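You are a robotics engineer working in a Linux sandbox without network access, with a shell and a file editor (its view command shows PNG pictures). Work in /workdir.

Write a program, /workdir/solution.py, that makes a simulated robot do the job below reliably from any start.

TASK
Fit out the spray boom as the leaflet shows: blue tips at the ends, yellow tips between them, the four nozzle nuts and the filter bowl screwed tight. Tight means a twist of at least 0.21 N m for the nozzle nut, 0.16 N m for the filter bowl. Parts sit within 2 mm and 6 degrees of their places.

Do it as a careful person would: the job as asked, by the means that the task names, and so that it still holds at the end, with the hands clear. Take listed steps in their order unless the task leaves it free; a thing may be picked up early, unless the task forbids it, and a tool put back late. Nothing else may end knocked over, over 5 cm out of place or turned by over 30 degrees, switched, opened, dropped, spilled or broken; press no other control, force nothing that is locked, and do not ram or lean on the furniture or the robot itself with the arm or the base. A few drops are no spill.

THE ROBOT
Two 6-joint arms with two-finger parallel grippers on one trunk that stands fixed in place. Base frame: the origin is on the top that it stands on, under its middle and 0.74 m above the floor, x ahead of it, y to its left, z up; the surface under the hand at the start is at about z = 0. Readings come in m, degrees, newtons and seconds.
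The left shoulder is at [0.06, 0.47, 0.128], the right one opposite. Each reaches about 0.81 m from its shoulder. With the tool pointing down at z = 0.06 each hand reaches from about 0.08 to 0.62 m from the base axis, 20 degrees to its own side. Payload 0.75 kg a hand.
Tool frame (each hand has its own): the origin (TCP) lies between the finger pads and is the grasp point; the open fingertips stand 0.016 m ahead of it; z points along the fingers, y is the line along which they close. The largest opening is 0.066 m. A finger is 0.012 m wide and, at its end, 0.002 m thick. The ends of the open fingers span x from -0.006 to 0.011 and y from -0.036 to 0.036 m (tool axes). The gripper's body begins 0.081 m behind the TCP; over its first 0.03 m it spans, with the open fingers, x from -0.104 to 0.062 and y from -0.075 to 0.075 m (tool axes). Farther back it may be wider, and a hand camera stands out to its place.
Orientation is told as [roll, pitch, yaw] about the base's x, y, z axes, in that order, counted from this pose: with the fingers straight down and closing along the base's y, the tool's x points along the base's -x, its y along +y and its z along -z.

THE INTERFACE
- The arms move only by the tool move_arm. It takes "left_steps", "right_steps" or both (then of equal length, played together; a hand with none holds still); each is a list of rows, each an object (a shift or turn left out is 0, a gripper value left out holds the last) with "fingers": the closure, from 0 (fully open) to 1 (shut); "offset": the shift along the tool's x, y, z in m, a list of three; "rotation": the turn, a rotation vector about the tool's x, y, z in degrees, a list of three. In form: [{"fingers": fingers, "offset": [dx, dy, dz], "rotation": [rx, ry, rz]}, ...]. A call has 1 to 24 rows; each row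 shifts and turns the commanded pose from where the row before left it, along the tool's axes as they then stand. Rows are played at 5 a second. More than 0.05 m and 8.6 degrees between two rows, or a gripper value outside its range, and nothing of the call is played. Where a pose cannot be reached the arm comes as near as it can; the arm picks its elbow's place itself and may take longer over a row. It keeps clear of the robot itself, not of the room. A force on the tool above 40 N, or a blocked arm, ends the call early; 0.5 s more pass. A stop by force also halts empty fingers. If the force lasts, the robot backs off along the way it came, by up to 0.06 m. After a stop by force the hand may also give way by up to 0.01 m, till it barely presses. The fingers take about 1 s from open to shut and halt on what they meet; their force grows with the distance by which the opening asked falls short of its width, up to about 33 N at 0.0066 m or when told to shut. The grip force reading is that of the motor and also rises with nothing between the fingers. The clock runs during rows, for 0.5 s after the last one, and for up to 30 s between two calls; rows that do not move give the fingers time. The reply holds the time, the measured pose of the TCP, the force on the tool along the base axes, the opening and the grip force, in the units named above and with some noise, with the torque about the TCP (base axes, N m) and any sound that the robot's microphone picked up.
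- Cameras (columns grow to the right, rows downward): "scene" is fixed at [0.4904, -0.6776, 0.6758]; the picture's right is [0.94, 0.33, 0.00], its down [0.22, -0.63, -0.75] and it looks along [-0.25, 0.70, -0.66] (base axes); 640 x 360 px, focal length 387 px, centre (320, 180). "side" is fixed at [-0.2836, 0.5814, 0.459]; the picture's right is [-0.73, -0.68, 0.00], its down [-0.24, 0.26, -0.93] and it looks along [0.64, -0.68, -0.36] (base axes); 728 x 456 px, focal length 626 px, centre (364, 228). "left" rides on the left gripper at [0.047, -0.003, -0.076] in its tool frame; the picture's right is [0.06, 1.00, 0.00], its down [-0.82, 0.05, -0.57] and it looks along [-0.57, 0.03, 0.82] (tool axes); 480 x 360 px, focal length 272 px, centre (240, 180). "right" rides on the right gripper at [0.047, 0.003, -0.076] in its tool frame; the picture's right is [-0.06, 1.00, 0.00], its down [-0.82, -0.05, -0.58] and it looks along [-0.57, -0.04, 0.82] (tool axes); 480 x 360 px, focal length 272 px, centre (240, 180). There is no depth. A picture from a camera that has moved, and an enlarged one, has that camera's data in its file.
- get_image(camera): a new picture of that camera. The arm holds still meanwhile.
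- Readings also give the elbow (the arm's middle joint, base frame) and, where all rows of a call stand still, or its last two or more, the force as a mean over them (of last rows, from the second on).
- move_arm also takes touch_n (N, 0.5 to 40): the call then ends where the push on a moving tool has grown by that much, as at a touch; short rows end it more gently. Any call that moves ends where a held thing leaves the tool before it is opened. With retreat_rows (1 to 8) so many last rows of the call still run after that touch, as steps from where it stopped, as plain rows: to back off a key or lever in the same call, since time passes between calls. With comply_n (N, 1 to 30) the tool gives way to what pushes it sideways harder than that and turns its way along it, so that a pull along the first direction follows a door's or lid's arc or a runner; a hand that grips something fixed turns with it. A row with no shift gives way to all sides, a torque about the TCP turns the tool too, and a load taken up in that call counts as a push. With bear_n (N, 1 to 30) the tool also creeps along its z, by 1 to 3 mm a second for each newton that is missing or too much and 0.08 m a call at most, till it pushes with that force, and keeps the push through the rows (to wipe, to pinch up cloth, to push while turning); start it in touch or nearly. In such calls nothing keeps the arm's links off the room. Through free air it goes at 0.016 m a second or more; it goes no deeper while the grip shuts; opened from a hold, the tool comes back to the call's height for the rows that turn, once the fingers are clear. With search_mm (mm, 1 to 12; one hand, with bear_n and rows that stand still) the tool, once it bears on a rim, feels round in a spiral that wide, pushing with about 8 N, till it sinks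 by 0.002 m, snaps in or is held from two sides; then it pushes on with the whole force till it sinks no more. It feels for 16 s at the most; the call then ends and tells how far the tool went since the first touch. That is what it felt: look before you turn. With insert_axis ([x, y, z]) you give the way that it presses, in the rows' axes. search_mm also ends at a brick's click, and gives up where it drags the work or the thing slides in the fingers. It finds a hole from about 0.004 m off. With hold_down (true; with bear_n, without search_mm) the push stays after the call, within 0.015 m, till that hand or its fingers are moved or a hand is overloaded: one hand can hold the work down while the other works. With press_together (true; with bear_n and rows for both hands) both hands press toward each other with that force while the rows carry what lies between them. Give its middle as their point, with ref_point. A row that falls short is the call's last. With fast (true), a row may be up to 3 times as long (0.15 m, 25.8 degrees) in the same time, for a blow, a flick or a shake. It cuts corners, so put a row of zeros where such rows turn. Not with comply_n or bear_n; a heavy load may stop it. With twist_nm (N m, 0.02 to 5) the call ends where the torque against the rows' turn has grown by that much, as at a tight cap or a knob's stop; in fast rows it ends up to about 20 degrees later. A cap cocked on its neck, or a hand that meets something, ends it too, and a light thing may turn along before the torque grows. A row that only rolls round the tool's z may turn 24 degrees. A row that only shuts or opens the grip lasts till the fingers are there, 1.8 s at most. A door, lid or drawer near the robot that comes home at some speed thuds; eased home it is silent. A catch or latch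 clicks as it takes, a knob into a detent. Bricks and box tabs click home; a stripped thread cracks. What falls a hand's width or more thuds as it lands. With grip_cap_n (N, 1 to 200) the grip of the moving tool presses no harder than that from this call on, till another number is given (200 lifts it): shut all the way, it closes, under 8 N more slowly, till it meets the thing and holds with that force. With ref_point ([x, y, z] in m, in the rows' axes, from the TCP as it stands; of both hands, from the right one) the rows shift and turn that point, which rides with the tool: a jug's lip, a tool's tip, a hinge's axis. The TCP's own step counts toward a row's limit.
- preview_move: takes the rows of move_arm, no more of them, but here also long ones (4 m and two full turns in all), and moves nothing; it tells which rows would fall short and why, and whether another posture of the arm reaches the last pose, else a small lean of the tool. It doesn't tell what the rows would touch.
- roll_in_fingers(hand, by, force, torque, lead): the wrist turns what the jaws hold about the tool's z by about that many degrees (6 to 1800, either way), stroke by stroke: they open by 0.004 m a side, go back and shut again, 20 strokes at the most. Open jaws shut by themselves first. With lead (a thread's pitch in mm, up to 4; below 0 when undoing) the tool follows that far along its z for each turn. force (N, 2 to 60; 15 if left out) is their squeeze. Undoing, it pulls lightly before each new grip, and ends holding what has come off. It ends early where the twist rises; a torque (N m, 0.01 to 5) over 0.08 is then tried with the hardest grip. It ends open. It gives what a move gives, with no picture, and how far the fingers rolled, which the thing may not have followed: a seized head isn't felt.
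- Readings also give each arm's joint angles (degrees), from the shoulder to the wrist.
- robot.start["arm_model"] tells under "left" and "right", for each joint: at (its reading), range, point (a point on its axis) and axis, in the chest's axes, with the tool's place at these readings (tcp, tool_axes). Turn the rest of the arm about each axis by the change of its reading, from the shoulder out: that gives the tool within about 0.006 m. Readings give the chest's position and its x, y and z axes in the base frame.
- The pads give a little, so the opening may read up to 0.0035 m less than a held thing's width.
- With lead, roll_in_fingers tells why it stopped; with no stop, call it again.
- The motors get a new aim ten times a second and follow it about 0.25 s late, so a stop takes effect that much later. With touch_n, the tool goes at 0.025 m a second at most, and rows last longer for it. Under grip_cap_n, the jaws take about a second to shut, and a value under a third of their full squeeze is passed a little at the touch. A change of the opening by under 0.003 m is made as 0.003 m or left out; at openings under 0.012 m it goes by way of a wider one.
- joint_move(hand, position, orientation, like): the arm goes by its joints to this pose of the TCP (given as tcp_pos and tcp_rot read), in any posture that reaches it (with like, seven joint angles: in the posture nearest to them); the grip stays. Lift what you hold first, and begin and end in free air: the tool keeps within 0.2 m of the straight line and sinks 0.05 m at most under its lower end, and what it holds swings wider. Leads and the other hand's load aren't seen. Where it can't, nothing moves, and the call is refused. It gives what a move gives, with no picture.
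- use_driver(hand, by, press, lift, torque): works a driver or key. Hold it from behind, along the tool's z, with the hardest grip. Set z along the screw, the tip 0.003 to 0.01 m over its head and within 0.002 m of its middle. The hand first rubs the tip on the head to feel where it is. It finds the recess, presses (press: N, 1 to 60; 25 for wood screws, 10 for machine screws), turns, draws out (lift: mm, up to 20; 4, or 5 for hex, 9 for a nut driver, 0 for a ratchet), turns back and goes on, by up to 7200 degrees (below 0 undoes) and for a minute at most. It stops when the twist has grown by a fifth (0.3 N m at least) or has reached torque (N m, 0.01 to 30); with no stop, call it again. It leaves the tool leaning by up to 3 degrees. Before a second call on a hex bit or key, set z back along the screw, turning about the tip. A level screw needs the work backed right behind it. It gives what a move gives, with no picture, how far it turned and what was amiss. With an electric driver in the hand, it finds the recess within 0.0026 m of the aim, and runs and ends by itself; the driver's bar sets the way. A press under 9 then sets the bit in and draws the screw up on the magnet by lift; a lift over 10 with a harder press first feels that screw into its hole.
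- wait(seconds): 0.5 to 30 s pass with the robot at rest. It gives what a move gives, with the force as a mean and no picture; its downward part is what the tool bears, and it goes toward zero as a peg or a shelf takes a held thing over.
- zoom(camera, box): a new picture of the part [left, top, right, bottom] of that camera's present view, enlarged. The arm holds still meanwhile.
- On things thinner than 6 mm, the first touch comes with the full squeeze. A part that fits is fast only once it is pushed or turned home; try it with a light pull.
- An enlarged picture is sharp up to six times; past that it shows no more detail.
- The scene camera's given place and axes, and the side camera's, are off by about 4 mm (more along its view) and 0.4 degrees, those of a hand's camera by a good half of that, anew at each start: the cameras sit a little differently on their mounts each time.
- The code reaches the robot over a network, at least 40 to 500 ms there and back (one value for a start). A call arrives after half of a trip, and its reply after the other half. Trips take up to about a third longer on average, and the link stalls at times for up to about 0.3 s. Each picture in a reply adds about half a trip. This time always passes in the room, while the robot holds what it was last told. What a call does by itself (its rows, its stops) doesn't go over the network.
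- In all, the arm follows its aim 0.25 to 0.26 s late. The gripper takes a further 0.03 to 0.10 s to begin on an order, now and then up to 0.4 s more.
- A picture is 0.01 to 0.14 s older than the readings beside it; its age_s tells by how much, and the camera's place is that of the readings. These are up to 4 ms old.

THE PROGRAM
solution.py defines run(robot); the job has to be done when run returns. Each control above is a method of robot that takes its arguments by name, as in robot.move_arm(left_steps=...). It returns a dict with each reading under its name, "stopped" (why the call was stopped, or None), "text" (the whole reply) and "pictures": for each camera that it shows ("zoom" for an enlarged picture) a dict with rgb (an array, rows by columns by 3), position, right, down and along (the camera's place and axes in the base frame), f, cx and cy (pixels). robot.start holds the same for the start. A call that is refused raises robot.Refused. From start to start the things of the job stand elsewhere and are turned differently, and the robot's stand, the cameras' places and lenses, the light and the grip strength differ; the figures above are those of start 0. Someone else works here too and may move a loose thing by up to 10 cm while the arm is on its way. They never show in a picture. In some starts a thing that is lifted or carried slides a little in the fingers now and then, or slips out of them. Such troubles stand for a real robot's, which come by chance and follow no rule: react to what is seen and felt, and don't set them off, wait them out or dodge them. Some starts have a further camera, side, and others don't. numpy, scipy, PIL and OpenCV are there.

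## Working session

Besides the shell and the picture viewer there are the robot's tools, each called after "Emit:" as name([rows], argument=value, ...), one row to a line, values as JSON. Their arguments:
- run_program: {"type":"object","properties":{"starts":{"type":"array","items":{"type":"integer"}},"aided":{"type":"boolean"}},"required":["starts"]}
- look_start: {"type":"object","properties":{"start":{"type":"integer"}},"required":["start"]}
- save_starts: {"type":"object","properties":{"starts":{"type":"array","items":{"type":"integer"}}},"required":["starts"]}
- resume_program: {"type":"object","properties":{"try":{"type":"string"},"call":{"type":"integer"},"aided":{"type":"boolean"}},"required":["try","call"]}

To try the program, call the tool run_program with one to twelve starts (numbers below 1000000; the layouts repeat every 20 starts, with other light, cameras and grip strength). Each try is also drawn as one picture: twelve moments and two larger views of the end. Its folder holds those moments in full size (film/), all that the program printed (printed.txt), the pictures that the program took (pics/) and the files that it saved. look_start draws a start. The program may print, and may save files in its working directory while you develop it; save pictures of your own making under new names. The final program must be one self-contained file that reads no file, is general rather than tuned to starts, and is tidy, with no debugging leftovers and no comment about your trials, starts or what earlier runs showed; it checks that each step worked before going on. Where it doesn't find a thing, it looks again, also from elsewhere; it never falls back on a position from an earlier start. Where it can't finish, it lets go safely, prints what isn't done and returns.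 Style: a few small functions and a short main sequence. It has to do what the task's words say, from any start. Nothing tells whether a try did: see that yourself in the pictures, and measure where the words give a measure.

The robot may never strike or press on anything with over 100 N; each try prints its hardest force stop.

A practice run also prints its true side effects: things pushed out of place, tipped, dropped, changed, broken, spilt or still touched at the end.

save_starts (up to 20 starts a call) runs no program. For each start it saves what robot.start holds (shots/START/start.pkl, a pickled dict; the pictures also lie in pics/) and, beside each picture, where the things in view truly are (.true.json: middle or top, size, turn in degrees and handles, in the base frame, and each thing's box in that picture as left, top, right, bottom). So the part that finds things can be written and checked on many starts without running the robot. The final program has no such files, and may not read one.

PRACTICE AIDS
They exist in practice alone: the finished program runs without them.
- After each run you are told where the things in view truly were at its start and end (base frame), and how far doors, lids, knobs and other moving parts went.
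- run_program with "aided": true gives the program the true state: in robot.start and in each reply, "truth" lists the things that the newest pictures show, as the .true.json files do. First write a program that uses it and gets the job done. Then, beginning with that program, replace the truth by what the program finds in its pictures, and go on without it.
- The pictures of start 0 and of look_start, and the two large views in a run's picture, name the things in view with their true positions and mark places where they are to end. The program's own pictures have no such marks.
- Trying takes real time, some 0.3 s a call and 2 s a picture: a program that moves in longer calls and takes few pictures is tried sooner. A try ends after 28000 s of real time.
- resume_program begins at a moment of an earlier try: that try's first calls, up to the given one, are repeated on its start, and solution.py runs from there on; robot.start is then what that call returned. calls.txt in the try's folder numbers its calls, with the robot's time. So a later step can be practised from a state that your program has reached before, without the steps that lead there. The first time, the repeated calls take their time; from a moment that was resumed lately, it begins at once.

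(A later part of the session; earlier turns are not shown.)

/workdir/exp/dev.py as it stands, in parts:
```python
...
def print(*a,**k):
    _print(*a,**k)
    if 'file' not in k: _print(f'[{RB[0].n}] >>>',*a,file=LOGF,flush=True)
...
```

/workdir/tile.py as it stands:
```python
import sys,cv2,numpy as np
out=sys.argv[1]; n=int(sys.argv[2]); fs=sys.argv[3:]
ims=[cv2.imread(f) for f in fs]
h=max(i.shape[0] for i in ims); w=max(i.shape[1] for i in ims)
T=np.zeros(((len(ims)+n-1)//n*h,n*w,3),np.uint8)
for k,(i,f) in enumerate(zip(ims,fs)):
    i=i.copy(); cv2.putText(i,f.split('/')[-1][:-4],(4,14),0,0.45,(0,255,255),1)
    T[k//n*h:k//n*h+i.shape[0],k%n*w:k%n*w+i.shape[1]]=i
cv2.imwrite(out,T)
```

```bash
cd /workdir/runs/028_start207; grep -n "=====\|>>>\|TEXT" log.txt | cut -c1-200 | head -70
```

```text
3:[44] ===== strainer -180 clock 93.3
25:[115] >>> Fitting the strainer at -180 mm: the boom is not where it was
42:[204] >>> Fitting the strainer at -180 mm: the boom is not where it was
49:[251] >>> Fitting the strainer at -180 mm: the strainer is not on its place
69:[367] >>> Fitted the strainer at -180 mm along the boom.
70:[367] ===== strainer 180 clock 579.5
87:[445] >>> Fitted the strainer at 180 mm along the boom.
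88:[445] ===== strainer -60 clock 663.6
105:[521] >>> Fitted the strainer at -60 mm along the boom.
106:[521] ===== strainer 60 clock 749.0
119:[576] >>> Fitting the strainer at 60 mm: the boom is not where it was
141:[688] >>> Fitting the strainer at 60 mm: the boom is not where it was
163:[803] >>> Fitting the strainer at 60 mm: the boom is not where it was
185:[919] >>> Fitting the strainer at 60 mm: the boom is not where it was
211:[1079] >>> Fitted the strainer at 60 mm along the boom.
212:[1079] ===== blue tip -180 clock 1522.8
226:[1133] >>> Fitted the blue tip at -180 mm along the boom.
227:[1133] ===== blue tip 180 clock 1587.7
250:[1215] >>> Fitted the blue tip at 180 mm along the boom.
251:[1215] ===== yellow tip -60 clock 1696.4
265:[1263] >>> Fitted the yellow tip at -60 mm along the boom.
266:[1263] ===== yellow tip 60 clock 1753.7
280:[1313] >>> Fitted the yellow tip at 60 mm along the boom.
281:[1313] ===== nut -180 clock 1809.6
306:[1498] >>> Fitted the nut at -180 mm along the boom.
307:[1498] ===== nut 180 clock 1995.2
333:[1677] >>> Fitted the nut at 180 mm along the boom.
334:[1677] ===== nut -60 clock 2186.7
370:[1946] >>> Fitted the nut at -60 mm along the boom.
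371:[1946] ===== nut 60 clock 2478.4
399:[2180] >>> Fitted the nut at 60 mm along the boom.
400:[2180] ===== filter 0 clock 2724.6
414:[2247] >>> Fitting the filter at 0 mm: the right arm was stopped: stopped in row 1 (right hand): the force on the tool passed its limit at 41 N (the readings are from after the stop); the commande
427:[2350] >>> Fitting the filter at 0 mm: the filter does not go home
440:[2452] >>> Fitting the filter at 0 mm: the filter does not go home
454:[2556] >>> Fitting the filter at 0 mm: the filter does not go home
467:[2651] >>> Fitting the filter at 0 mm: the filter does not go home
480:[2752] >>> Fitting the filter at 0 mm: the filter does not go home
481:[2753] >>> Stopped: the filter at 0 mm could not be fitted. Not done: [('filter', 0), ('bowl', 0)]
```

```bash
cd /workdir/runs/028_start207; sed -n 212,400p log.txt | grep -v twist | cut -c1-210
```

```text
[1079] ===== blue tip -180 clock 1522.8
[1079]  plan blue tip right 0.1 [ 318.2 -372.5   21.4] tilt 0 merit 0.86 30/0/0
[1084]  plan blue tip right 0.1 [ 319.7 -366.5   20.6] tilt 0 merit 0.90 30/0/0
[1088]    fit pick [-0.3 -0.3  2.1] [0. 0. 0.] 0.96 86 d148 [ 319.4 -366.8    6.7] truth [ 318. -367.] foot 6 tilt 0
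[1090]    fit pick [ 0.1 -0.3  0.3] [0. 0. 0.] 0.97 93 d149 [ 319.6 -367.1    7. ] truth [ 318. -367.] foot 6 tilt 0
[1097]    sink 40.9->33.1 (to 33.0) off [0.5 0.1] F 5.6->4.7 lim 6 bend 0.7 steps 6 30/-0/-0
[1101]    hold [ 0.  -0.1 25.3] axis [ 0.5 -0.1] refit [ 0.2 -0.4 -0.1] [0.5 0. ] 0.57/29 1.00/52 w10.4 d150 est [ 322.4 -365.7   40.5] 1.5 truth [ 321. -366.] foot 39 tilt 1
[1106]    fit localise [ 4.8 -0.9  1.5] [ 0.2 -0.2 -0.2] 0.75 137 d151
[1113]    sink 90.4->82.4 (to 82.0) off [0.2 0.3] F 4.6->4.4 lim 6 bend -0.0 steps 6 -0/1/0
[1115]    hold [ 0.  -0.1 25.3] axis [ 0.5 -0.1] refit [-0.  0.  0.] [0.1 0. ] 0.95/41 0.95/41 w10.4 d152 est [ 148.7 -278.    82.3] 0.2 truth [ 154. -280.] foot 83 tilt 0
[1115]    fit localise [-0.3  0.6  1.1] [-0.3 -0.2 -0.1] 0.74 161 d153 d154
[1128]    sink 81.2->67.3 (to 65.0) off [0.9 0.6] F 4.4->17.6 lim 12 bend 3.1 steps 13 0/1/1
[1133]    fit localise [-0.3  0.4  0.2] [-0.1  0.5 -0.2] 0.74 192 d155 d156
[1133]   height blue tip [ 0.7  0.4 67.8] 1.00 d157 truth [ 155. -280.] foot 69 tilt 1
[1133] >>> Fitted the blue tip at -180 mm along the boom.
[1133] ===== blue tip 180 clock 1587.7
[1133]  plan blue tip right 2.7 [ 347.6 -262.2   20.7] tilt 0 merit 0.90 0/0/0 put [275. -50.   0.] 0/0/0
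[1137]  plan blue tip right 2.6 [ 339.6 -259.8   19.9] tilt 0 merit 0.90 0/0/0 put [275. -50.   0.] 0/0/0
[1141]    fit pick [ 0.2 -1.6 -0.8] [0. 0. 0.] 0.89 79 d158 [ 339.8 -261.5    3.1] truth [ 343. -265.] foot 6 tilt 0
[1143]    fit pick [-1.  -0.1  2. ] [0. 0. 0.] 0.96 92 d159 [ 338.8 -261.6    5.1] truth [ 343. -265.] foot 6 tilt 0
[1148]    sink 39.8->31.4 (to 31.1) off [ 0.1 -0.2] F 5.6->4.8 lim 6 bend -0.6 steps 4 -0/-0/0
[1151]    hold [ 0.3 -0.1 25.6] axis [-0.2  0.2] refit [-0.2 -0.1 -0.5] [ 1. -0.] 0.98/53 1.00/53 w10.4 d160 est [ 339.  -260.8   37.6] 0.0 truth [ 343. -264.] foot 38 tilt 1
[1162]    sink 12.2->-1.2 (to -12.0) off [-0.   0.7] F 3.7->9.5 lim 5 bend 0.6 steps 7 0/-0/0
[1165]  plan blue tip left 0.6 [275. -50.  16.] tilt 0 merit 0.00 0/0/0
[1169]    go missed [275. -50. 160.] 0/0/0 [7.3 1.5 8.1] [-1.2  0.5 -0.1]
[1171]  plan blue tip left 0.4 [281.  -50.3  15.6] tilt 0 merit 0.90 -15/0/0
[1174]    go missed [281.  -50.3  67. ] -15/0/0 [-0.1 -3.2 10.8] [-1.1 -0.2  0. ]
[1175]    fit pick [-0.5 -0.1  1.2] [0. 0. 0.] 1.00 94 d161 [280.5 -50.4   0.8] truth [282. -52.] foot 0 tilt 0
[1177]    fit pick [0.2 0.  0.1] [0. 0. 0.] 1.00 96 d162 [280.8 -50.4   0.9] truth [282. -52.] foot 0 tilt 0
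[1184]    sink 40.4->26.7 (to 26.9) off [-0.1  0. ] F 4.7->4.6 lim 6 bend -1.7 steps 6 -15/-0/-0
[1187]    hold [ 0.3  0.1 23.8] axis [ 0.2 -0.3] refit [-0.1  0.7 -0. ] [ 0.6 -0.2] 0.47/25 1.00/53 w10.4 d163 est [280.5 -49.2  30.1] 0.6 truth [281. -50.] foot 29 tilt 1
[1191]    fit localise [-2.7 -0.8  1. ] [1.  0.4 0.4] 0.77 136 d164
[1195]    sink 89.5->82.4 (to 82.0) off [0.3 0.4] F 4.6->3.7 lim 6 bend -1.1 steps 3 0/0/-0
[1197]    hold [ 0.3  0.1 23.8] axis [ 0.2 -0.3] refit [-0.1  0.   0.5] [-0.5 -0. ] 0.98/43 0.98/43 w10.4 d165 est [157.7  82.1  82.2] 0.2 truth [156.  79.] foot 83 tilt 2
[1197]    fit localise [0.1 0.3 1.8] [-0.   1.   0.5] 0.84 178 d166 d167
[1210]    sink 80.5->66.4 (to 65.0) off [ 0.1 -0.3] F 3.7->22.2 lim 12 bend 10.8 steps 13 -0/-1/-1
[1215]    fit localise [-0.1 -0.9  0.1] [ 0.4 -0.3  0.1] 0.74 157 d168 d169
[1215]   height blue tip [ 1.  -0.3 65.8] 1.00 d170 truth [155.  78.] foot 69 tilt 1
[1215] >>> Fitted the blue tip at 180 mm along the boom.
[1215] ===== yellow tip -60 clock 1696.4
[1215]  plan yellow tip right 0.1 [ 303.3 -269.8   20.1] tilt 0 merit 0.91 0/0/0
[1221]  plan yellow tip right 0.0 [ 296.1 -268.8   19.2] tilt 0 merit 0.90 0/0/0
[1225]    fit pick [-0.3 -1.7  0.9] [0. 0. 0.] 0.97 85 d171 [ 295.8 -270.5    4.1] truth [ 299. -273.] foot 6 tilt 0
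[1227]    fit pick [-0.3 -0.1  0.7] [0. 0. 0.] 1.00 94 d172 [ 295.5 -270.5    4.7] truth [ 299. -273.] foot 6 tilt 0
[1234]    sink 39.9->29.3 (to 30.7) off [-0.2  0. ] F 4.6->4.9 lim 6 bend -0.7 steps 6 -0/-0/-0
[1237]    hold [-0.9 -0.1 24.7] axis [ 0.8 -0. ] refit [-0.1 -0.4  0.9] [0.9 0.1] 0.14/7 0.92/45 w10.4 d173 est [ 296.8 -269.4   37.5] 1.4 truth [ 301. -272.] foot 38 tilt 1
[1241]    fit localise [-3.5 -0.5 -1.9] [ 0.3 -0.2  0.3] 0.71 313 d174
[1246]    sink 89.7->82.5 (to 82.0) off [-0.2  0.2] F 3.9->5.3 lim 6 bend 0.6 steps 4 -0/1/0
[1248]    hold [-0.9 -0.1 24.7] axis [ 0.8 -0. ] refit [-0.   0.  -0.1] [0.2 0.1] 1.00/42 1.00/42 w10.4 d175 est [ 151.  -158.1   82.3] 0.3 truth [ 154. -160.] foot 82 tilt 1
[1248]    fit localise [-0.1 -0.1  0.7] [-0.1  0.2 -0.2] 0.66 291 d176 d177
[1258]    sink 81.6->68.7 (to 65.0) off [0.6 0.1] F 5.3->17.9 lim 12 bend 7.2 steps 10 -0/1/1
[1263]    fit localise [-0.   0.3 -0.8] [ 0.1  0.1 -0. ] 0.68 350 d178 d179
[1263]   height yellow tip [ 0.1 -0.1 69.5] 1.00 d180 truth [ 155. -160.] foot 69 tilt 0
[1263] >>> Fitted the yellow tip at -60 mm along the boom.
[1263] ===== yellow tip 60 clock 1753.7
[1263]  plan yellow tip right 0.2 [ 348.4 -308.5   20. ] tilt 0 merit 0.87 0/0/0
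[1267]  plan yellow tip right 0.1 [ 352.7 -309.5   19.7] tilt 0 merit 0.90 0/0/0
[1271]    fit pick [ 0.3 -0.7  1. ] [0. 0. 0.] 0.83 74 d181 [ 353.  -310.2    4.7] truth [ 352. -312.] foot 6 tilt 0
[1273]    fit pick [-1.1  0.1  2.1] [0. 0. 0.] 0.98 93 d182 [ 351.9 -310.1    6.8] truth [ 352. -312.] foot 6 tilt 0
[1279]    sink 41.9->33.4 (to 32.8) off [-0.3  0.5] F 5.5->4.5 lim 6 bend 0.6 steps 5 -0/-0/0
[1283]    hold [-0.8 -0.2 25.5] axis [-0.1  0.1] refit [-0.1  0.1 -0.6] [ 1.  -0.1] 1.00/50 1.00/49 w10.4 d183 est [ 353.7 -309.2   39.1] 0.2 truth [ 354. -310.] foot 38 tilt 0
[1287]    fit localise [-3.3 -1.8 -0.3] [ 0.5 -0.1  0.3] 0.72 313 d184
[1297]    sink 89.0->79.3 (to 82.0) off [-0.6 -1.7] F 0.5->-0.2 lim 6 bend 8.3 steps 9 -0/-0/-0
[1299]    hold [-0.8 -0.2 25.5] axis [-0.1  0.1] refit [-0.2  0.  -0.4] [ 0.8 -0. ] 1.00/42 1.00/42 w10.4 d185 est [153.7 -40.   79.5] 0.4 truth [154. -43.] foot 79 tilt 1
[1299]    fit localise [-0.   0.1  0.6] [0.2 0.  0.1] 0.65 285 d186 d187
[1308]    sink 78.9->68.5 (to 65.0) off [0.8 1.6] F -0.2->12.8 lim 12 bend 15.9 steps 9 -0/-0/-0
[1313]    fit localise [-0.1  1.2 -0.7] [-0.4 -0.1 -0.2] 0.66 346 d188 d189
[1313]   height yellow tip [ 0.1  0.4 69.9] 1.00 d190 truth [155. -39.] foot 69 tilt 0
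[1313] >>> Fitted the yellow tip at 60 mm along the boom.
[1313] ===== nut -180 clock 1809.6
[1313]  plan nut right 0.2 [320.1 -19.9  12.2] tilt 0 merit 0.94 -15/0/0
[1317]  plan nut right 0.1 [320.8 -20.2  11.1] tilt 0 merit 0.91 -30/0/0
[1321]    fit pick [-0.4  0.6  1.3] [0. 0. 0.] 0.87 127 d191 [320.4 -19.5   1.4] truth [320. -21.] foot 0 tilt 0
[1323]    fit pick [ 0.2 -0.4  0.5] [0. 0. 0.] 0.91 139 d192 [320.6 -19.9   1.8] truth [320. -21.] foot 0 tilt 0
[1327]    sink 29.7->22.2 (to 22.8) off [-0.4 -1.2] F 3.9->1.8 lim 6 bend -1.5 steps 3 -30/-0/-0
[1330]    hold [-1.1 -0.2 21.3] axis [-1.1  0.4] refit [-1.4  0.9  1. ] [-0.9  0. ] 0.19/25 0.76/96 w27.2 d193 est [321.4 -18.3  30.7] 1.1 truth [321. -19.] foot 30 tilt 0
[1334]    fit localise [4.4 1.7 3.6] [-0.7  0.4 -0.5] 0.80 168 d194
[1341]    sink 102.4->96.0 (to 97.0) off [0.5 0.2] F 1.7->4.2 lim 6 bend 1.7 steps 6 0/-1/-0
[1343]    hold [-1.1 -0.2 21.3] axis [-1.1  0.4] refit [-0.1  0.1  0. ] [ 0.7 -0.1] 0.71/82 0.74/84 w27.2 d195 est [ 148.8 -278.    96. ] 0.6 truth [ 154. -278.] foot 98 tilt 1
[1343]    fit localise [0.2 0.1 0.7] [-0.1  0.6 -0.3] 0.80 206 d196 d197
[1368]    sink 95.3->66.0 (to 61.0) off [1.  0.6] F 4.2->12.9 lim 5 bend 5.8 steps 25 1/-1/-0
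[1373]    fit localise [-0.9  0.  -0. ] [ 0.  -0.4 -0.2] 0.71 124 d198 d199
[1373]   height nut [ 0.7 -0.5 63.6] 0.69 d200 truth [ 155. -280.] foot 65 tilt 0
[1380]    sink 91.2->84.3 (to 84.6) off [0.  0.3] F 4.4->2.8 lim 6 bend -0.8 steps 5 -0/0/-1
[1498]    fit localise [-0.4 -0.2 -0.1] [-0.1 -0.1 -0.1] 0.72 99 d201 d202
[1498]   height nut [ 0.7 -0.5 57.8] 0.68 d203 truth [ 155. -280.] foot 59 tilt 0
[1498] >>> Fitted the nut at -180 mm along the boom.
[1498] ===== nut 180 clock 1995.2
[1498]  plan nut left 0.4 [437.2 125.9  10.8] tilt 0 merit 0.91 15/0/0
[1504]  plan nut left 0.3 [351.5  88.6  12. ] tilt 0 merit 0.92 -45/0/0
[1506]  plan nut left 0.3 [356.2  90.3   9.3] tilt 0 merit 0.83 30/0/0
[1510]    fit pick [-4.   1.  -0.2] [0. 0. 0.] 0.83 123 d204 [352.2  91.3  -1.9] truth [349.  88.] foot 0 tilt 0
[1512]    fit pick [-0.5  0.1  0.4] [0. 0. 0.] 0.83 128 d205 [351.6  91.3  -1.5] truth [349.  88.] foot 0 tilt 0
[1516]    sink 26.8->20.0 (to 19.5) off [-1.8 -1. ] F 4.1->3.3 lim 6 bend -0.9 steps 3 30/0/-0
[1519]    hold [-2.5 -0.  21.7] axis [0.8 0.2] refit [-0.5 -1.   0.6] [0.7 0.6] 0.22/30 0.73/98 w27.6 d206 est [354.8  91.6  28.3] 1.1 truth [352.  88.] foot 31 tilt 0
[1523]    fit localise [ 2.5  0.1 -1.3] [ 0.1  0.8 -0.4] 0.65 130 d207
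[1527]    sink 104.1->97.5 (to 97.0) off [ 0.7 -0.4] F 4.4->4.0 lim 6 bend -0.7 steps 3 0/1/0
[1529]    hold [-2.5 -0.  21.7] axis [0.8 0.2] refit [-0.3 -0.1  0.6] [-0.7  0.2] 0.71/85 0.69/83 w27.6 d208 est [157.9  81.3  97.2] 0.2 truth [158.  77.] foot 99 tilt 2
[1529]    fit localise [-0.4  0.6  1.1] [-0.   0.3  0. ] 0.64 141 d209 d210
[1547]    sink 96.1->65.3 (to 61.0) off [-0.   0.3] F 4.0->10.1 lim 5 bend 4.5 steps 18 -0/1/0
[1552]    fit localise [-0.8 -0.8 -0.3] [ 0.1 -0.4  0. ] 0.59 66 d211 d212
[1552]   height nut [ 0.2  1.  62.4] 0.65 d213 truth [155.  80.] foot 65 tilt 0
[1559]    sink 92.0->82.5 (to 83.4) off [-0.   0.3] F 4.0->4.7 lim 6 bend 0.5 steps 5 -0/-0/-0
[1677]    fit localise [-1.1 -0.   0.5] [ 0.1 -0.5  0.1] 0.60 65 d214 d215
[1677]   height nut [ 0.6  0.8 56.2] 0.53 d216 truth [155.  80.] foot 59 tilt 0
[1677] >>> Fitted the nut at 180 mm along the boom.
[1677] ===== nut -60 clock 2186.7
[1677]  plan nut left 3.0 [343.5 145.    9.3] tilt 0 merit 0.91 15/0/0 put [325.  25.   0.] -30/0/0
[1681]  plan nut left 3.0 [342.2 145.6   9.5] tilt 0 merit 0.81 30/0/0 put [325.  25.   0.] -30/0/0
[1685]    fit pick [-4.4  0.7 -1.1] [0. 0. 0.] 0.83 123 d217 [337.8 146.3  -2.6] truth [335. 143.] foot 0 tilt 0
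[1687]    fit pick [-1.   0.1  0.3] [0. 0. 0.] 0.81 125 d218 [336.9 146.4  -2.3] truth [335. 143.] foot 0 tilt 0
[1692]    sink 26.0->18.3 (to 18.7) off [-0.  0.] F 4.2->5.0 lim 6 bend 0.3 steps 4 30/0/0
[1696]    hold [-0.8  0.  18.9] axis [ 1.  -0.5] refit [-0.7  0.8 -0.4] [ 0.6 -0.7] 0.26/34 0.70/92 w28.0 d219 est [338.2 146.1  30.2] 1.0 truth [336. 142.] foot 32 tilt 3
[1708]    sink 12.3->-2.1 (to -12.0) off [0.5 0.1] F 3.7->10.9 lim 5 bend 1.6 steps 8 -30/1/-0
[1711]  plan nut right 0.5 [325.  25.  11.] tilt 0 merit 0.00 -30/0/0
[1717]  plan nut right 0.3 [317.7  27.8  10.5] tilt 0 merit 0.86 -15/0/0
[1718]    go missed [317.7  27.8 160. ] -15/0/0 [-0.6  1.  10.4] [ 0.9 -0.6  0. ]
[1721]    fit pick [-1.4 -1.8  0.8] [0. 0. 0.] 0.86 126 d220 [316.3  26.    0.3] truth [323.  23.] foot 0 tilt 0
[1723]    fit pick [-0.1 -0.5  0. ] [0. 0. 0.] 0.85 133 d221 [316.2  25.5   0.3] truth [323.  23.] foot 0 tilt 0
[1732]    sink 35.6->20.9 (to 21.3) off [-0.5  0.3] F 2.5->3.0 lim 6 bend 1.2 steps 8 -15/-0/0
[1736]    hold [-1.4 -0.2 20.4] axis [-0.6  0. ] refit [-1.  -0.5  1. ] [-0.5 -0.1] 0.43/55 0.70/91 w27.6 d222 est [317.1  26.6  30. ] 0.6 truth [323.  24.] foot 30 tilt 0
[1740]    fit localise [-3.9 -1.6 -2.2] [ 0.7 -1.   1.1] 0.58 259 d223
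[1747]    sink 106.4->97.4 (to 97.0) off [-0.3 -0.5] F 2.1->3.4 lim 6 bend 3.0 steps 6 -0/-1/1
[1749]    hold [-1.4 -0.2 20.4] axis [-0.6  0. ] refit [-0.2  0.   0.1] [ 0.4 -0.2] 0.73/85 0.75/87 w27.6 d224 est [ 150.8 -158.9   97.2] 0.7 truth [ 153. -161.] foot 97 tilt 2
[1749]    fit localise [ 0.5  0.  -0. ] [-0.1  0.2 -0.3] 0.61 347 d225 d226
[1766]    sink 97.2->66.6 (to 61.0) off [0.4 0.1] F 3.4->10.0 lim 5 bend 6.1 steps 17 0/-1/1
[1771]    fit localise [ 0.1 -0.3 -0.1] [0.3 0.1 0.1] 0.57 228 d227 d228
[1771]   height nut [ 0.   0.  65.4] 0.90 d229 truth [ 155. -160.] foot 65 tilt 0
[1777]    sink 93.0->85.9 (to 86.4) off [ 1.  -0.3] F 4.8->4.6 lim 6 bend 0.5 steps 4 -0/0/-0
[1946]    fit localise [ 0.4 -0.2  0.2] [-0.   0.2  0. ] 0.61 245 d230 d231
[1946]   height nut [-0.2  0.  56.7] 0.74 d232 truth [ 155. -160.] foot 56 tilt 0
[1946] >>> Fitted the nut at -60 mm along the boom.
[1946] ===== nut 60 clock 2478.4
[1946]  plan nut left 0.5 [446.9 129.2  11.6] tilt 0 merit 0.92 15/0/0
[1952]  plan nut left 0.4 [448.  132.5   9.4] tilt 0 merit 0.83 15/0/0
[1956]    fit pick [-4.4  1.   0.2] [0. 0. 0.] 0.83 123 d233 [443.5 133.4  -1.4] truth [440. 130.] foot 0 tilt 0
[1958]    fit pick [-1.  0.  0.] [0. 0. 0.] 0.79 124 d234 [442.5 133.5  -1.4] truth [440. 130.] foot 0 tilt 0
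[1964]    sink 29.3->19.2 (to 19.6) off [ 0.1 -0.8] F 4.0->4.3 lim 6 bend -0.1 steps 5 15/-0/0
[1967]    hold [-1.6  0.2 19.4] axis [ 1.2 -0.1] refit [-0.2 -1.1  0.4] [1.2 0.1] 0.22/30 0.71/92 w27.6 d235 est [442.7 133.   27.1] 1.2 truth [440. 129.] foot 29 tilt 0
[1971]    fit localise [ 1.8 -1.7 -2.8] [-0.8 -1.9 -0.4] 0.56 237 d236
[1973]    sink 101.1->97.4 (to 97.0) off [ 0.5 -0.1] F 2.3->2.0 lim 6 bend -1.7 steps 1 0/1/0
[1975]    hold [-1.6  0.2 19.4] axis [ 1.2 -0.1] refit [-0.2 -0.1  0.2] [0.3 0.2] 0.68/80 0.68/80 w27.6 d237 est [154.5 -38.2  97.3] 0.4 truth [154. -42.] foot 96 tilt 1
[1975]    fit localise [-0.8  1.6  1.1] [-0.9 -0.4  0. ] 0.52 269 d238 d239
[1997]    sink 96.1->64.7 (to 61.0) off [ 1.3 -0.1] F 2.0->7.0 lim 5 bend 10.9 steps 22 0/2/2
[2002]    fit localise [ 1.6 -0.   0. ] [ 0.1  0.8 -0. ] 0.59 221 d240 d241
[2002]   height nut [-0.2 -0.1 65.5] 0.92 d242 truth [155. -40.] foot 65 tilt 0
[2009]    sink 95.4->85.2 (to 86.5) off [-0.1 -0.7] F 4.4->4.6 lim 6 bend -0.3 steps 5 -0/-0/0
[2180]    fit localise [0.1 0.6 0. ] [ 0.1 -0.   0. ] 0.54 202 d243 d244
[2180]   height nut [-0.3 -0.1 56.7] 0.79 d245 truth [155. -40.] foot 56 tilt 0
[2180] >>> Fitted the nut at 60 mm along the boom.
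[2180] ===== filter 0 clock 2724.6
```

```bash
cd /workdir/runs/028_start207; ls | grep -v "^d[0-9]\|^ck" ; ls film; python3 ../../tile.py /workdir/v/a.png 3 d188.jpg d194.jpg d207.jpg d214.jpg d223.jpg d236.jpg
```

```text
calls.txt
film
film.png
ground1.png
ground10.png
ground11.png
ground12.png
ground13.png
ground2.png
ground3.png
ground4.png
ground5.png
ground6.png
ground7.png
ground8.png
ground9.png
log.txt
pics
printed.txt
solution.py
00_0s.png
01_87s.png
02_159s.png
03_320s.png
04_608s.png
05_932s.png
06_1147s.png
07_1567s.png
08_2137s.png
09_2766s.png
10_3067s.png
11_3504s.png
```

View /workdir/v/a.png

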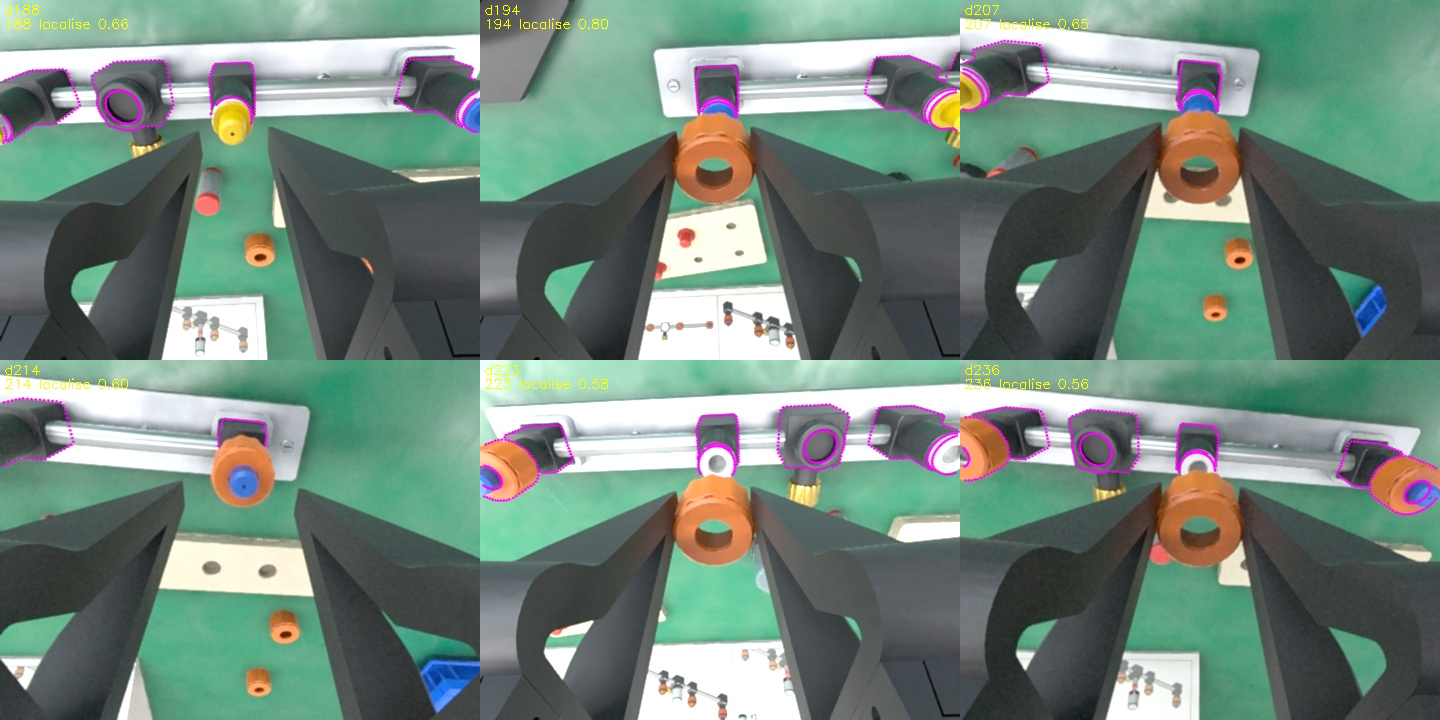

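```bash
cd /workdir/runs/028_start207; ls pics | grep png | awk -F_ '$1>=0' | tr '\n' ' ' | cut -c1-3000; echo; sed -n 1520,1526p calls.txt | cut -c1-300; grep -i -n "thud\|click\|sound" calls.txt printed.txt | head
```

```text
000_left.png 000_right.png 000_scene.png 000_side.png 004_left.png 008_zoom.png 011_left.png 019_zoom.png 023_right.png 030_left.png 033_left.png 035_left.png 038_left.png 040_left.png 047_right.png 049_right.png 052_right.png 054_right.png 057_right.png 060_right.png 065_zoom.png 067_zoom.png 076_zoom.png 081_right.png 090_right.png 091_zoom.png 1000_left.png 1002_left.png 1004_left.png 1006_left.png 1011_right.png 1013_right.png 1015_right.png 1017_right.png 1019_right.png 1022_right.png 1023_zoom.png 1030_left.png 1034_zoom.png 1036_zoom.png 1045_zoom.png 1049_left.png 1055_left.png 1056_zoom.png 105_right.png 1070_left.png 1080_left.png 1081_zoom.png 1098_left.png 1099_zoom.png 112_right.png 1139_left.png 113_zoom.png 1140_zoom.png 1145_right.png 1149_zoom.png 1151_zoom.png 115_right.png 1162_zoom.png 1167_right.png 1176_right.png 1177_zoom.png 1194_right.png 1195_zoom.png 1199_right.png 1203_zoom.png 1205_zoom.png 120_right.png 1213_zoom.png 121_zoom.png 1233_left.png 1238_zoom.png 1240_zoom.png 1250_zoom.png 1254_left.png 1259_left.png 1260_zoom.png 1277_left.png 1278_zoom.png 1284_right.png 1288_zoom.png 1290_zoom.png 1300_zoom.png 1304_right.png 1311_right.png 1312_zoom.png 1326_right.png 1327_zoom.png 1331_right.png 1335_zoom.png 1337_zoom.png 1347_zoom.png 1351_right.png 1362_right.png 1363_zoom.png 1376_right.png 1377_zoom.png 137_right.png 1381_right.png 1385_zoom.png 1387_zoom.png 1395_zoom.png 1399_right.png 1407_right.png 1408_zoom.png 1437_right.png 1438_zoom.png 1563_right.png 1564_zoom.png 1570_left.png 1572_left.png 1576_zoom.png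 1578_zoom.png 1586_zoom.png 1590_left.png 1595_left.png 1596_zoom.png 159_left.png 1618_left.png 1619_zoom.png 161_left.png 163_left.png 165_left.png 168_left.png 1744_left.png 1745_zoom.png 1749_left.png 1753_zoom.png 1755_zoom.png 175_right.png 1764_zoom.png 177_right.png 1786_right.png 1790_zoom.png 1792_zoom.png 179_right.png 1805_zoom.png 1809_right.png 1817_right.png 1818_zoom.png 182_right.png 1839_right.png 1840_zoom.png 184_right.png 188_right.png 189_zoom.png 192_right.png 196_zoom.png 199_zoom.png 2015_right.png 2016_zoom.png 2023_left.png 2027_zoom.png 2029_zoom.png 2038_zoom.png 2042_left.png 2045_left.png 2046_zoom.png 2072_left.png 2073_zoom.png 208_zoom.png 213_right.png 220_right.png 221_zoom.png 2251_left.png 2252_zoom.png 2259_right.png 2263_zoom.png 2265_zoom.png 2274_zoom.png 2279_right.png 2284_right.png 2285_zoom.png 2302_right.png 2303_zoom.png 2328_left.png 2330_left.png 2332_left.png 2334_left.png 2336_left.png 2341_right.png 2343_right.png 2345_right.png 2347_right.png 2349_right.png 2352_right.png 2353_zoom.png 2355_right.png 2356_zoom.png 236_right.png 2377_right.png 2378_zoom.png 2401_right.png 2402_zoom.png 2430_left.png 2432_left.png 2434_left.png 2436_left.png 2438_left.png 2444_right.png 2446_right.png 2448_right.png 2450_right.png 2452_right.png 2455_right.png 2456_zoom.png 2458_right.png 2459_zoom.png 2481_right.png 2482_zoom.png 2504_right.png 2505_zoom.png 2533_lef

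1520 2032.0 s move_arm
1521 2034.9 s move_arm
1522 2036.3 s move_arm
1523 2036.4 s get_image
1524 2037.9 s move_arm
1525 2038.7 s move_arm
1526 2039.6 s move_arm
```

```bash
cd /workdir/runs/028_start207; python3 ../../tile.py /workdir/v/a.png 3 pics/1595_left.png pics/1618_left.png pics/1744_left.png pics/1749_left.png pics/1786_right.png pics/1809_right.png; sed -n 307,333p log.txt | grep twist | cut -c1-260
```

```text
[1574]     twist 11 5 0 11 2 9 3 8 5 11 6 6 at [158.7  84.4  80.3] F [0.6, 4.2, 3.9] w 0.028 g 33.0
[1589]     twist 12 2 3 5 3 6 9 4 4 2 5 6 at [158.4  84.1  78.9] F [0.6, 2.3, 5.6] w 0.0276 g 33.3
[1604]     twist 7 -2 8 6 4 3 5 6 6 5 8 5 at [158.1  84.4  77.3] F [0.5, 2.7, 5.0] w 0.0276 g 32.8
[1619]     twist 2 0 4 3 2 3 5 2 5 7 5 4 at [158.5  83.9  76.3] F [-1.0, 9.8, 1.9] w 0.028 g 33.1
[1634]     twist -1 6 4 2 5 11 -2 5 5 10 6 8 at [158.5  84.2  74.9] F [0.8, -0.3, 6.4] w 0.0276 g 32.4
[1649]     twist 4 4 0 5 2 1 3 5 4 4 10 8 at [158.4  83.9  73.6] F [-1.5, 9.6, 1.2] w 0.0276 g 32.8
[1664]     twist 2 3 11 7 4 7 5 3 4 8 8 10 at [158.5  84.1  72.3] F [0.9, -1.6, 6.4] w 0.028 g 33.1
[1672]     twist 12 4 14 33(2.5) .44(3.0) at [156.9  82.9  72.1] F [-2.7, 6.7, 1.7] w 0.0276 g 33.2
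```

View /workdir/v/a.png

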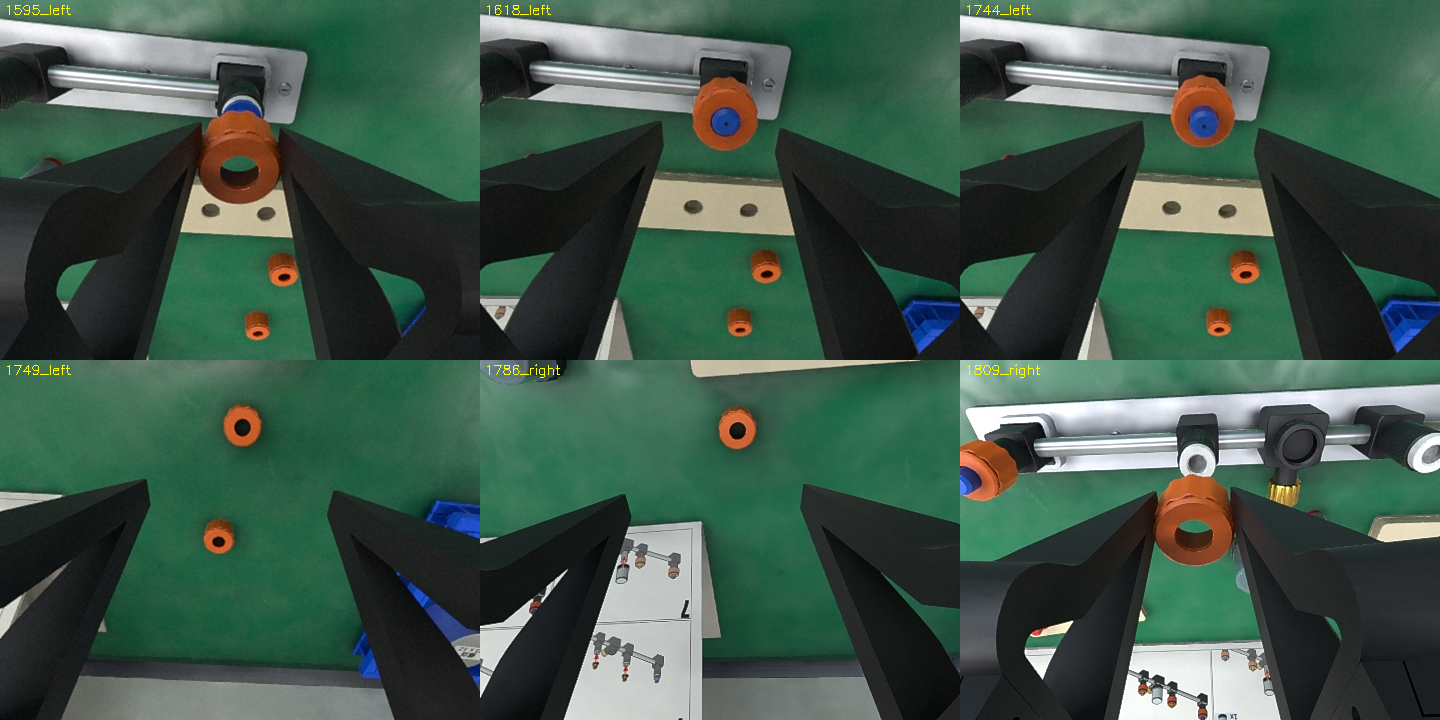

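```bash
cd /workdir/runs/028_start207; python3 -c "
from PIL import Image
a=[Image.open(f'film/{n}.png') for n in ('08_2137s','11_3504s')]
print(a[0].size)
W=Image.new('RGB',(a[0].width*2,a[0].height))
for i,x in enumerate(a): W.paste(x,(i*x.width,0))
W.save('/workdir/v/a.png')"; tail -5 printed.txt | cut -c1-300; sed -n 1670,1742p calls.txt | awk '{printf "%s:%s:%s ",$1,$2,$4}'
```

```text
(640, 400)
Fitting the filter at 0 mm: the filter does not go home
Fitting the filter at 0 mm: the filter does not go home
Fitting the filter at 0 mm: the filter does not go home
Fitting the filter at 0 mm: the filter does not go home
Stopped: the filter at 0 mm could not be fitted. Not done: [('filter', 0), ('bowl', 0)]
1670:2179.9:move_arm 1671:2180.7:move_arm 1672:2181.6:move_arm 1673:2182.7:move_arm 1674:2184.7:move_arm 1675:2186.7:move_arm 1676:2186.8:get_image 1677:2187.0:zoom 1678:2189.8:move_arm 1679:2193.1:move_arm 1680:2195.2:move_arm 1681:2195.4:get_image 1682:2199.1:move_arm 1683:2200.2:move_arm 1684:2202.8:move_arm 1685:2203.0:zoom 1686:2204.3:move_arm 1687:2204.5:zoom 1688:2206.0:move_arm 1689:2206.9:move_arm 1690:2207.7:move_arm 1691:2208.5:move_arm 1692:2209.4:move_arm 1693:2210.5:move_arm 1694:2211.7:move_arm 1695:2213.8:move_arm 1696:2213.9:zoom 1697:2216.5:move_arm 1698:2220.6:move_arm 1699:2223.6:move_arm 1700:2225.1:move_arm 1701:2226.0:move_arm 1702:2227.0:move_arm 1703:2227.9:move_arm 1704:2228.7:move_arm 1705:2229.6:move_arm 1706:2230.4:move_arm 1707:2231.3:move_arm 1708:2232.2:move_arm 1709:2233.2:move_arm 1710:2234.7:move_arm 1711:2236.7:move_arm 1712:2239.5:move_arm 1713:2244.6:move_arm 1714:2250.0:move_arm 1715:2251.3:move_arm 1716:2252.3:move_arm 1717:2252.4:get_image 1718:2255.0:move_arm 1719:2256.1:move_arm 1720:2258.6:move_arm 1721:2258.7:zoom 1722:2260.1:move_arm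 1723:2260.2:zoom 1724:2261.5:move_arm 1725:2262.4:move_arm 1726:2263.2:move_arm 1727:2264.1:move_arm 1728:2264.9:move_arm 1729:2265.8:move_arm 1730:2266.7:move_arm 1731:2267.5:move_arm 1732:2268.3:move_arm 1733:2269.4:move_arm 1734:2270.6:move_arm 1735:2272.7:move_arm 1736:2272.9:zoom 1737:2275.4:move_arm 1738:2278.7:move_arm 1739:2280.1:move_arm 1740:2280.2:get_image 1741:2281.7:move_arm 1742:2282.5:move_arm 
```

View /workdir/v/a.png

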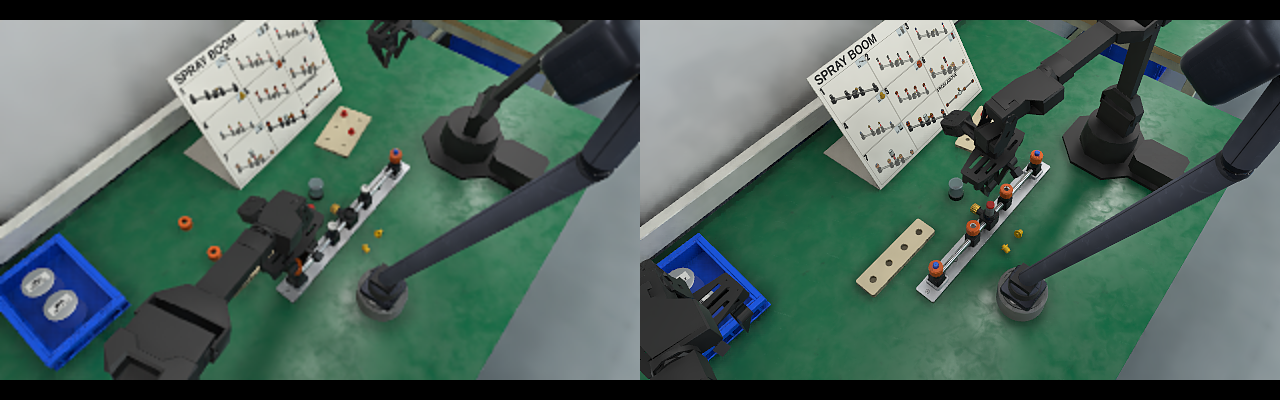

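```bash
cd /workdir/runs/028_start207; sed -n '3,68p;106,140p' log.txt | grep -v "survey\|plan\|pick" | cut -c1-200
```

```text
[44] ===== strainer -180 clock 93.3
[57]    sink 44.4->36.3 (to 35.7) off [ 0.3 -0.4] F 4.1->5.0 lim 6 bend -0.0 steps 4 0/-0/0
[60]    hold [-0.4  0.3 34.9] axis [ 0.8 -1. ] refit [-0.5 -0.5 -0.6] [ 0.7 -0.8] 0.30/40 0.98/131 w17.6 d2 est [ 315.6 -125.4   31.5] 1.2 truth [ 321. -128.] foot 31 tilt 1
[64]    fit localise [1.4 0.2 0.9] [-0.2 -0.1 -0.1] 0.80 137 d3
[71]    sink 84.7->77.2 (to 77.0) off [ 0.9 -0.2] F 5.4->4.8 lim 6 bend 0.4 steps 6 -0/1/-1
[73]    hold [-0.4  0.3 34.9] axis [ 0.8 -1. ] refit [ 1.   0.1 -0.3] [-1.8 -0.1] 0.76/94 0.77/95 w17.6 d4 est [ 149.1 -278.    77.1] 0.3 truth [ 155. -280.] foot 76 tilt 1
[73]    fit localise [-0.3  0.2  0.5] [-0.  -0.2 -0.1] 0.76 158 d5 d6
[83]    sink 76.5->65.9 (to 58.0) off [0.1 0.5] F 4.8->13.1 lim 8 bend 2.8 steps 10 -0/1/-1
[86]    fit localise [-0.1 -0.  -0.2] [-0.1  0.1  0.1] 0.78 159 d7
[91]    sink 81.1->75.4 (to 77.0) off [-0.6 -0.3] F 4.1->3.3 lim 6 bend -0.5 steps 4 0/1/-2
[93]    hold [ 1.2  0.2 34.5] axis [-2.3 -0.7] refit [ 1.6 -0.1 -0.4] [-3.1  0.3] 0.63/78 0.75/93 w17.6 d8 est [ 146.5 -278.9   75.4] 3.7 truth [ 154. -280.] foot 74 tilt 3
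[93]    fit localise [ 0.2 -0.1  0.3] [-0.1 -0.2  0. ] 0.74 126 d9 d10
[95]    fit localise [-0.3 -0.2 -1. ] [0.3 0.2 0.1] 0.82 175 d11
[99]    sink 81.3->77.4 (to 77.0) off [0.1 0.3] F 4.9->4.9 lim 6 bend 0.1 steps 3 0/-2/-1
[101]    hold [ 1.2  0.2 34.5] axis [-2.3 -0.7] refit [ 0.3 -0.  -0.2] [-0.4  0. ] 0.76/94 0.76/95 w17.6 d12 est [ 148.5 -277.8   76.9] 0.7 truth [ 155. -280.] foot 76 tilt 1
[101]    fit localise [0.1 0.1 0.6] [-0.1 -0.1 -0.1] 0.76 161 d13 d14
[112]    sink 76.3->64.6 (to 58.0) off [0.2 0.6] F 4.9->14.3 lim 8 bend 3.0 steps 11 1/-2/-1
[115]    fit localise [-1.9  0.1 -0.8] [ 0.3 -0.5 -0.9] 0.22 50 d15
[115] >>> Fitting the strainer at -180 mm: the boom is not where it was
[126]    sink 12.0->-0.1 (to -12.3) off [0.7 1.1] F 3.3->9.1 lim 5 bend 1.9 steps 7 1/-3/-0
[160]    fit localise [-1.2  1.   0.9] [-0.4  0.4 -1. ] 0.79 134 d16 d17
[160]   height strainer [-0.5 -0.5 43.6] 0.36 d18 truth [ 287. -176.] foot 0 tilt 0
[175]    sink 43.9->33.7 (to 35.1) off [ 0.4 -0.2] F 4.5->3.9 lim 6 bend -0.2 steps 5 -0/0/0
[178]    hold [-0.4 -0.3 33.3] axis [1.1 0.3] refit [-0.4 -0.2 -0.8] [1.1 0.2] 0.59/79 0.94/125 w17.6 d21 est [ 317.8 -123.8   30.9] 1.2 truth [ 323. -126.] foot 31 tilt 1
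[182]    fit localise [ 1.4  0.1 -0.4] [0.1 0.3 0.4] 0.76 131 d22
[188]    sink 84.0->76.9 (to 77.0) off [0.6 0.3] F 4.8->4.4 lim 6 bend -0.5 steps 5 -0/1/0
[190]    hold [-0.4 -0.3 33.3] axis [1.1 0.3] refit [ 0.9  0.1 -0.4] [-1.2 -0.1] 0.77/93 0.80/98 w17.6 d23 est [ 149.1 -277.8   77.1] 0.1 truth [ 155. -279.] foot 77 tilt 1
[190]    fit localise [ 0.2 -0.2  1.2] [ 0.2  0.4 -0.1] 0.75 159 d24 d25
[201]    sink 75.9->64.5 (to 58.0) off [0.4 0.3] F 4.4->13.4 lim 8 bend 2.6 steps 11 -0/1/0
[204]    fit localise [ 0.7  1.9 -0.1] [-0.9 -0.2  0.3] 0.23 49 d26
[204] >>> Fitting the strainer at -180 mm: the boom is not where it was
[215]    sink 11.4->-0.5 (to -12.9) off [0.7 0.9] F 4.5->10.8 lim 5 bend 2.0 steps 7 -0/1/0
[248]    fit localise [-1.2  0.4 -0.7] [-0.5 -0.4 -0.3] 0.82 146 d27 d28
[248]   height strainer [-0.5 -0.4 42.4] 0.44 d29 truth [ 287. -176.] foot 0 tilt 0
[251]    fit localise [-0.3 -0.1  0.9] [-0.  -0.3 -0.1] 0.80 149 d30 d31
[251]   height strainer [-0.7  0.2 43.2] 0.39 d32 truth [ 287. -176.] foot 0 tilt 0
[251] >>> Fitting the strainer at -180 mm: the strainer is not on its place
[282]    fit localise [ 0.1  0.3 -0.9] [-0.1  0.1  0. ] 0.84 146 d33 d34
[282]   height strainer [-0.3 -0.1 45.9] 0.28 d35 truth [ 287. -176.] foot 0 tilt 0
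[296]    sink 44.1->35.8 (to 36.0) off [-0.3 -0.2] F 4.9->4.2 lim 6 bend -0.3 steps 4 0/-0/-0
[299]    hold [-0.7  0.3 35.1] axis [ 1. -1.] refit [-0.6 -0.  -0.5] [ 0.9 -1.2] 0.41/54 0.98/130 w17.6 d38 est [ 320.8 -123.9   31.2] 1.6 truth [ 325. -126.] foot 31 tilt 1
[303]    fit localise [ 0.6 -0.8 -0.9] [ 0.6 -0.   0.5] 0.81 140 d39
[313]    sink 87.0->77.0 (to 77.0) off [-0.3 -0.8] F 1.4->5.0 lim 6 bend 2.0 steps 9 0/1/-0
[315]    hold [-0.7  0.3 35.1] axis [ 1. -1.] refit [ 1.2  0.1 -0.6] [-1.8 -0.1] 0.79/97 0.77/96 w17.6 d40 est [ 148.3 -278.8   76.7] 0.9 truth [ 153. -281.] foot 77 tilt 1
[315]    fit localise [ 0.7 -0.4  1.1] [ 0.1  0.4 -0.1] 0.77 153 d41 d42
[328]    sink 75.6->61.6 (to 58.0) off [ 0.2 -0.2] F 5.0->14.3 lim 8 bend 5.1 steps 13 1/0/-0
[333]    fit localise [-1.3  0.8 -0.3] [-0.5 -0.4 -0.4] 0.81 157 d43 d44
[333]   height strainer [ 0.9 -0.8 62.3] 0.97 d45 truth [ 154. -280.] foot 63 tilt 1
[361]    sink 95.3->72.3 (to 70.0) off [0.3 0.6] F 4.5->37.7 lim 28 bend 10.6 steps 26 -0/0/-1
[367]    fit localise [ 0.1  0.2 -0.1] [-0.1  0.   0. ] 0.81 145 d46 d47
[367]   height strainer [ 1.4 -0.1 42.8] 0.97 d48 truth [ 155. -280.] foot 43 tilt 1
[521] ===== strainer 60 clock 749.0
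[541]    sink 40.0->32.3 (to 31.8) off [-0.3  0.5] F 5.4->5.6 lim 6 bend 0.9 steps 6 1/0/0
[545]    hold [-0.9 -0.7 34.1] axis [-0.2  1.5] refit [-0.3  0.2 -0.6] [-0.2  1.2] 0.33/44 0.93/125 w16.8 d77 est [152.2 204.6  31.9] 1.7 truth [149. 201.] foot 36 tilt 1
[549]    fit localise [ 3.  -0.4 -1.4] [-0.8 -1.  -0.7] 0.46 179 d78
[554]    sink 85.3->76.5 (to 77.0) off [0.1 0.9] F 2.1->1.1 lim 6 bend -0.8 steps 4 0/-0/1
[556]    hold [-0.9 -0.7 34.1] axis [-0.2  1.5] refit [ 1.2 -0.1 -0.5] [-2.   0.1] 0.70/85 0.66/80 w16.8 d79 est [154.2 -37.3  76.3] 0.0 truth [153. -40.] foot 77 tilt 0
[556]    fit localise [ 1.8  0.7 -1. ] [-0.4  0.5 -0.4] 0.66 317 d80 d81
[573]    sink 77.3->64.9 (to 58.0) off [ 0.6 -0.2] F 1.1->10.0 lim 8 bend 20.8 steps 17 0/-1/2
[576]    fit localise [-0.9 -0.7  0.8] [-0.4 -1.6 -0.3] 0.26 96 d82
[576] >>> Fitting the strainer at 60 mm: the boom is not where it was
[587]    sink 8.3->-0.2 (to -16.2) off [-0.8 -0.5] F 4.8->10.7 lim 5 bend 1.5 steps 7 0/-0/1
[620]    fit localise [-2.4  0.5 -1.7] [-0.3  0.3  0.4] 0.61 285 d83 d84
[620]   height strainer [-0.5 -0.  45. ] 0.28 d85 truth [155.  80.] foot 43 tilt 1
[638]    sink 43.2->35.6 (to 35.2) off [0.3 0.5] F 5.3->4.6 lim 6 bend -0.4 steps 5 0/-0/-0
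[641]    hold [ 0.1 -0.3 36. ] axis [-0.   0.7] refit [-0.4  0.  -0.3] [0.1 0.8] 0.43/56 0.95/125 w16.8 d88 est [150.4 204.5  32.2] 1.2 truth [151. 202.] foot 33 tilt 1
[645]    fit localise [ 0.1  0.4 -0.5] [0.2 0.  0.2] 0.71 284 d89
[652]    sink 83.2->75.1 (to 77.0) off [-0.5  0.9] F 1.4->1.6 lim 6 bend 3.9 steps 6 0/-0/0
[654]    hold [ 0.1 -0.3 36. ] axis [-0.   0.7] refit [ 1.5  0.  -0.7] [-2.2  0.1] 0.78/94 0.75/91 w16.8 d90 est [153.9 -37.6  75. ] 0.2 truth [155. -39.] foot 74 tilt 0
[654]    fit localise [ 0.1 -0.  -0. ] [-0.4  0.2  0.1] 0.65 301 d91 d92
[665]    sink 75.0->67.1 (to 58.0) off [ 0.7 -1.3] F 1.6->10.7 lim 8 bend 18.0 steps 11 0/-0/1
[668]    fit localise [ 0.4 -0.5 -0.3] [ 0.3 -0.2 -0.1] 0.69 278 d93
[673]    sink 85.3->77.2 (to 77.0) off [-0.1  0.4] F 3.6->4.9 lim 6 bend -0.1 steps 4 -0/-0/1
[675]    hold [ 0.1 -0.3 36. ] axis [-0.   0.7] refit [ 1.4  0.2 -0.6] [-2.3 -0.3] 0.72/88 0.70/86 w16.8 d94 est [154.  -38.2  77. ] 0.1 truth [155. -40.] foot 76 tilt 1
[675]    fit localise [-0.3 -0.   0.5] [-0.3  0.2  0. ] 0.65 310 d95 d96
[685]    sink 76.5->64.3 (to 58.0) off [-0.1 -0.4] F 4.9->12.4 lim 8 bend 7.7 steps 10 -0/-0/1
[688]    fit localise [-1.8 -1.3  2. ] [ 0.5 -1.9 -0. ] 0.20 75 d97
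```

```bash
cd /workdir/runs/028_start207; python3 ../../tile.py /workdir/v/a.png 3 d015.jpg d026.jpg d082.jpg d004.jpg d002.jpg d029.jpg
```

```text
(no output)
```

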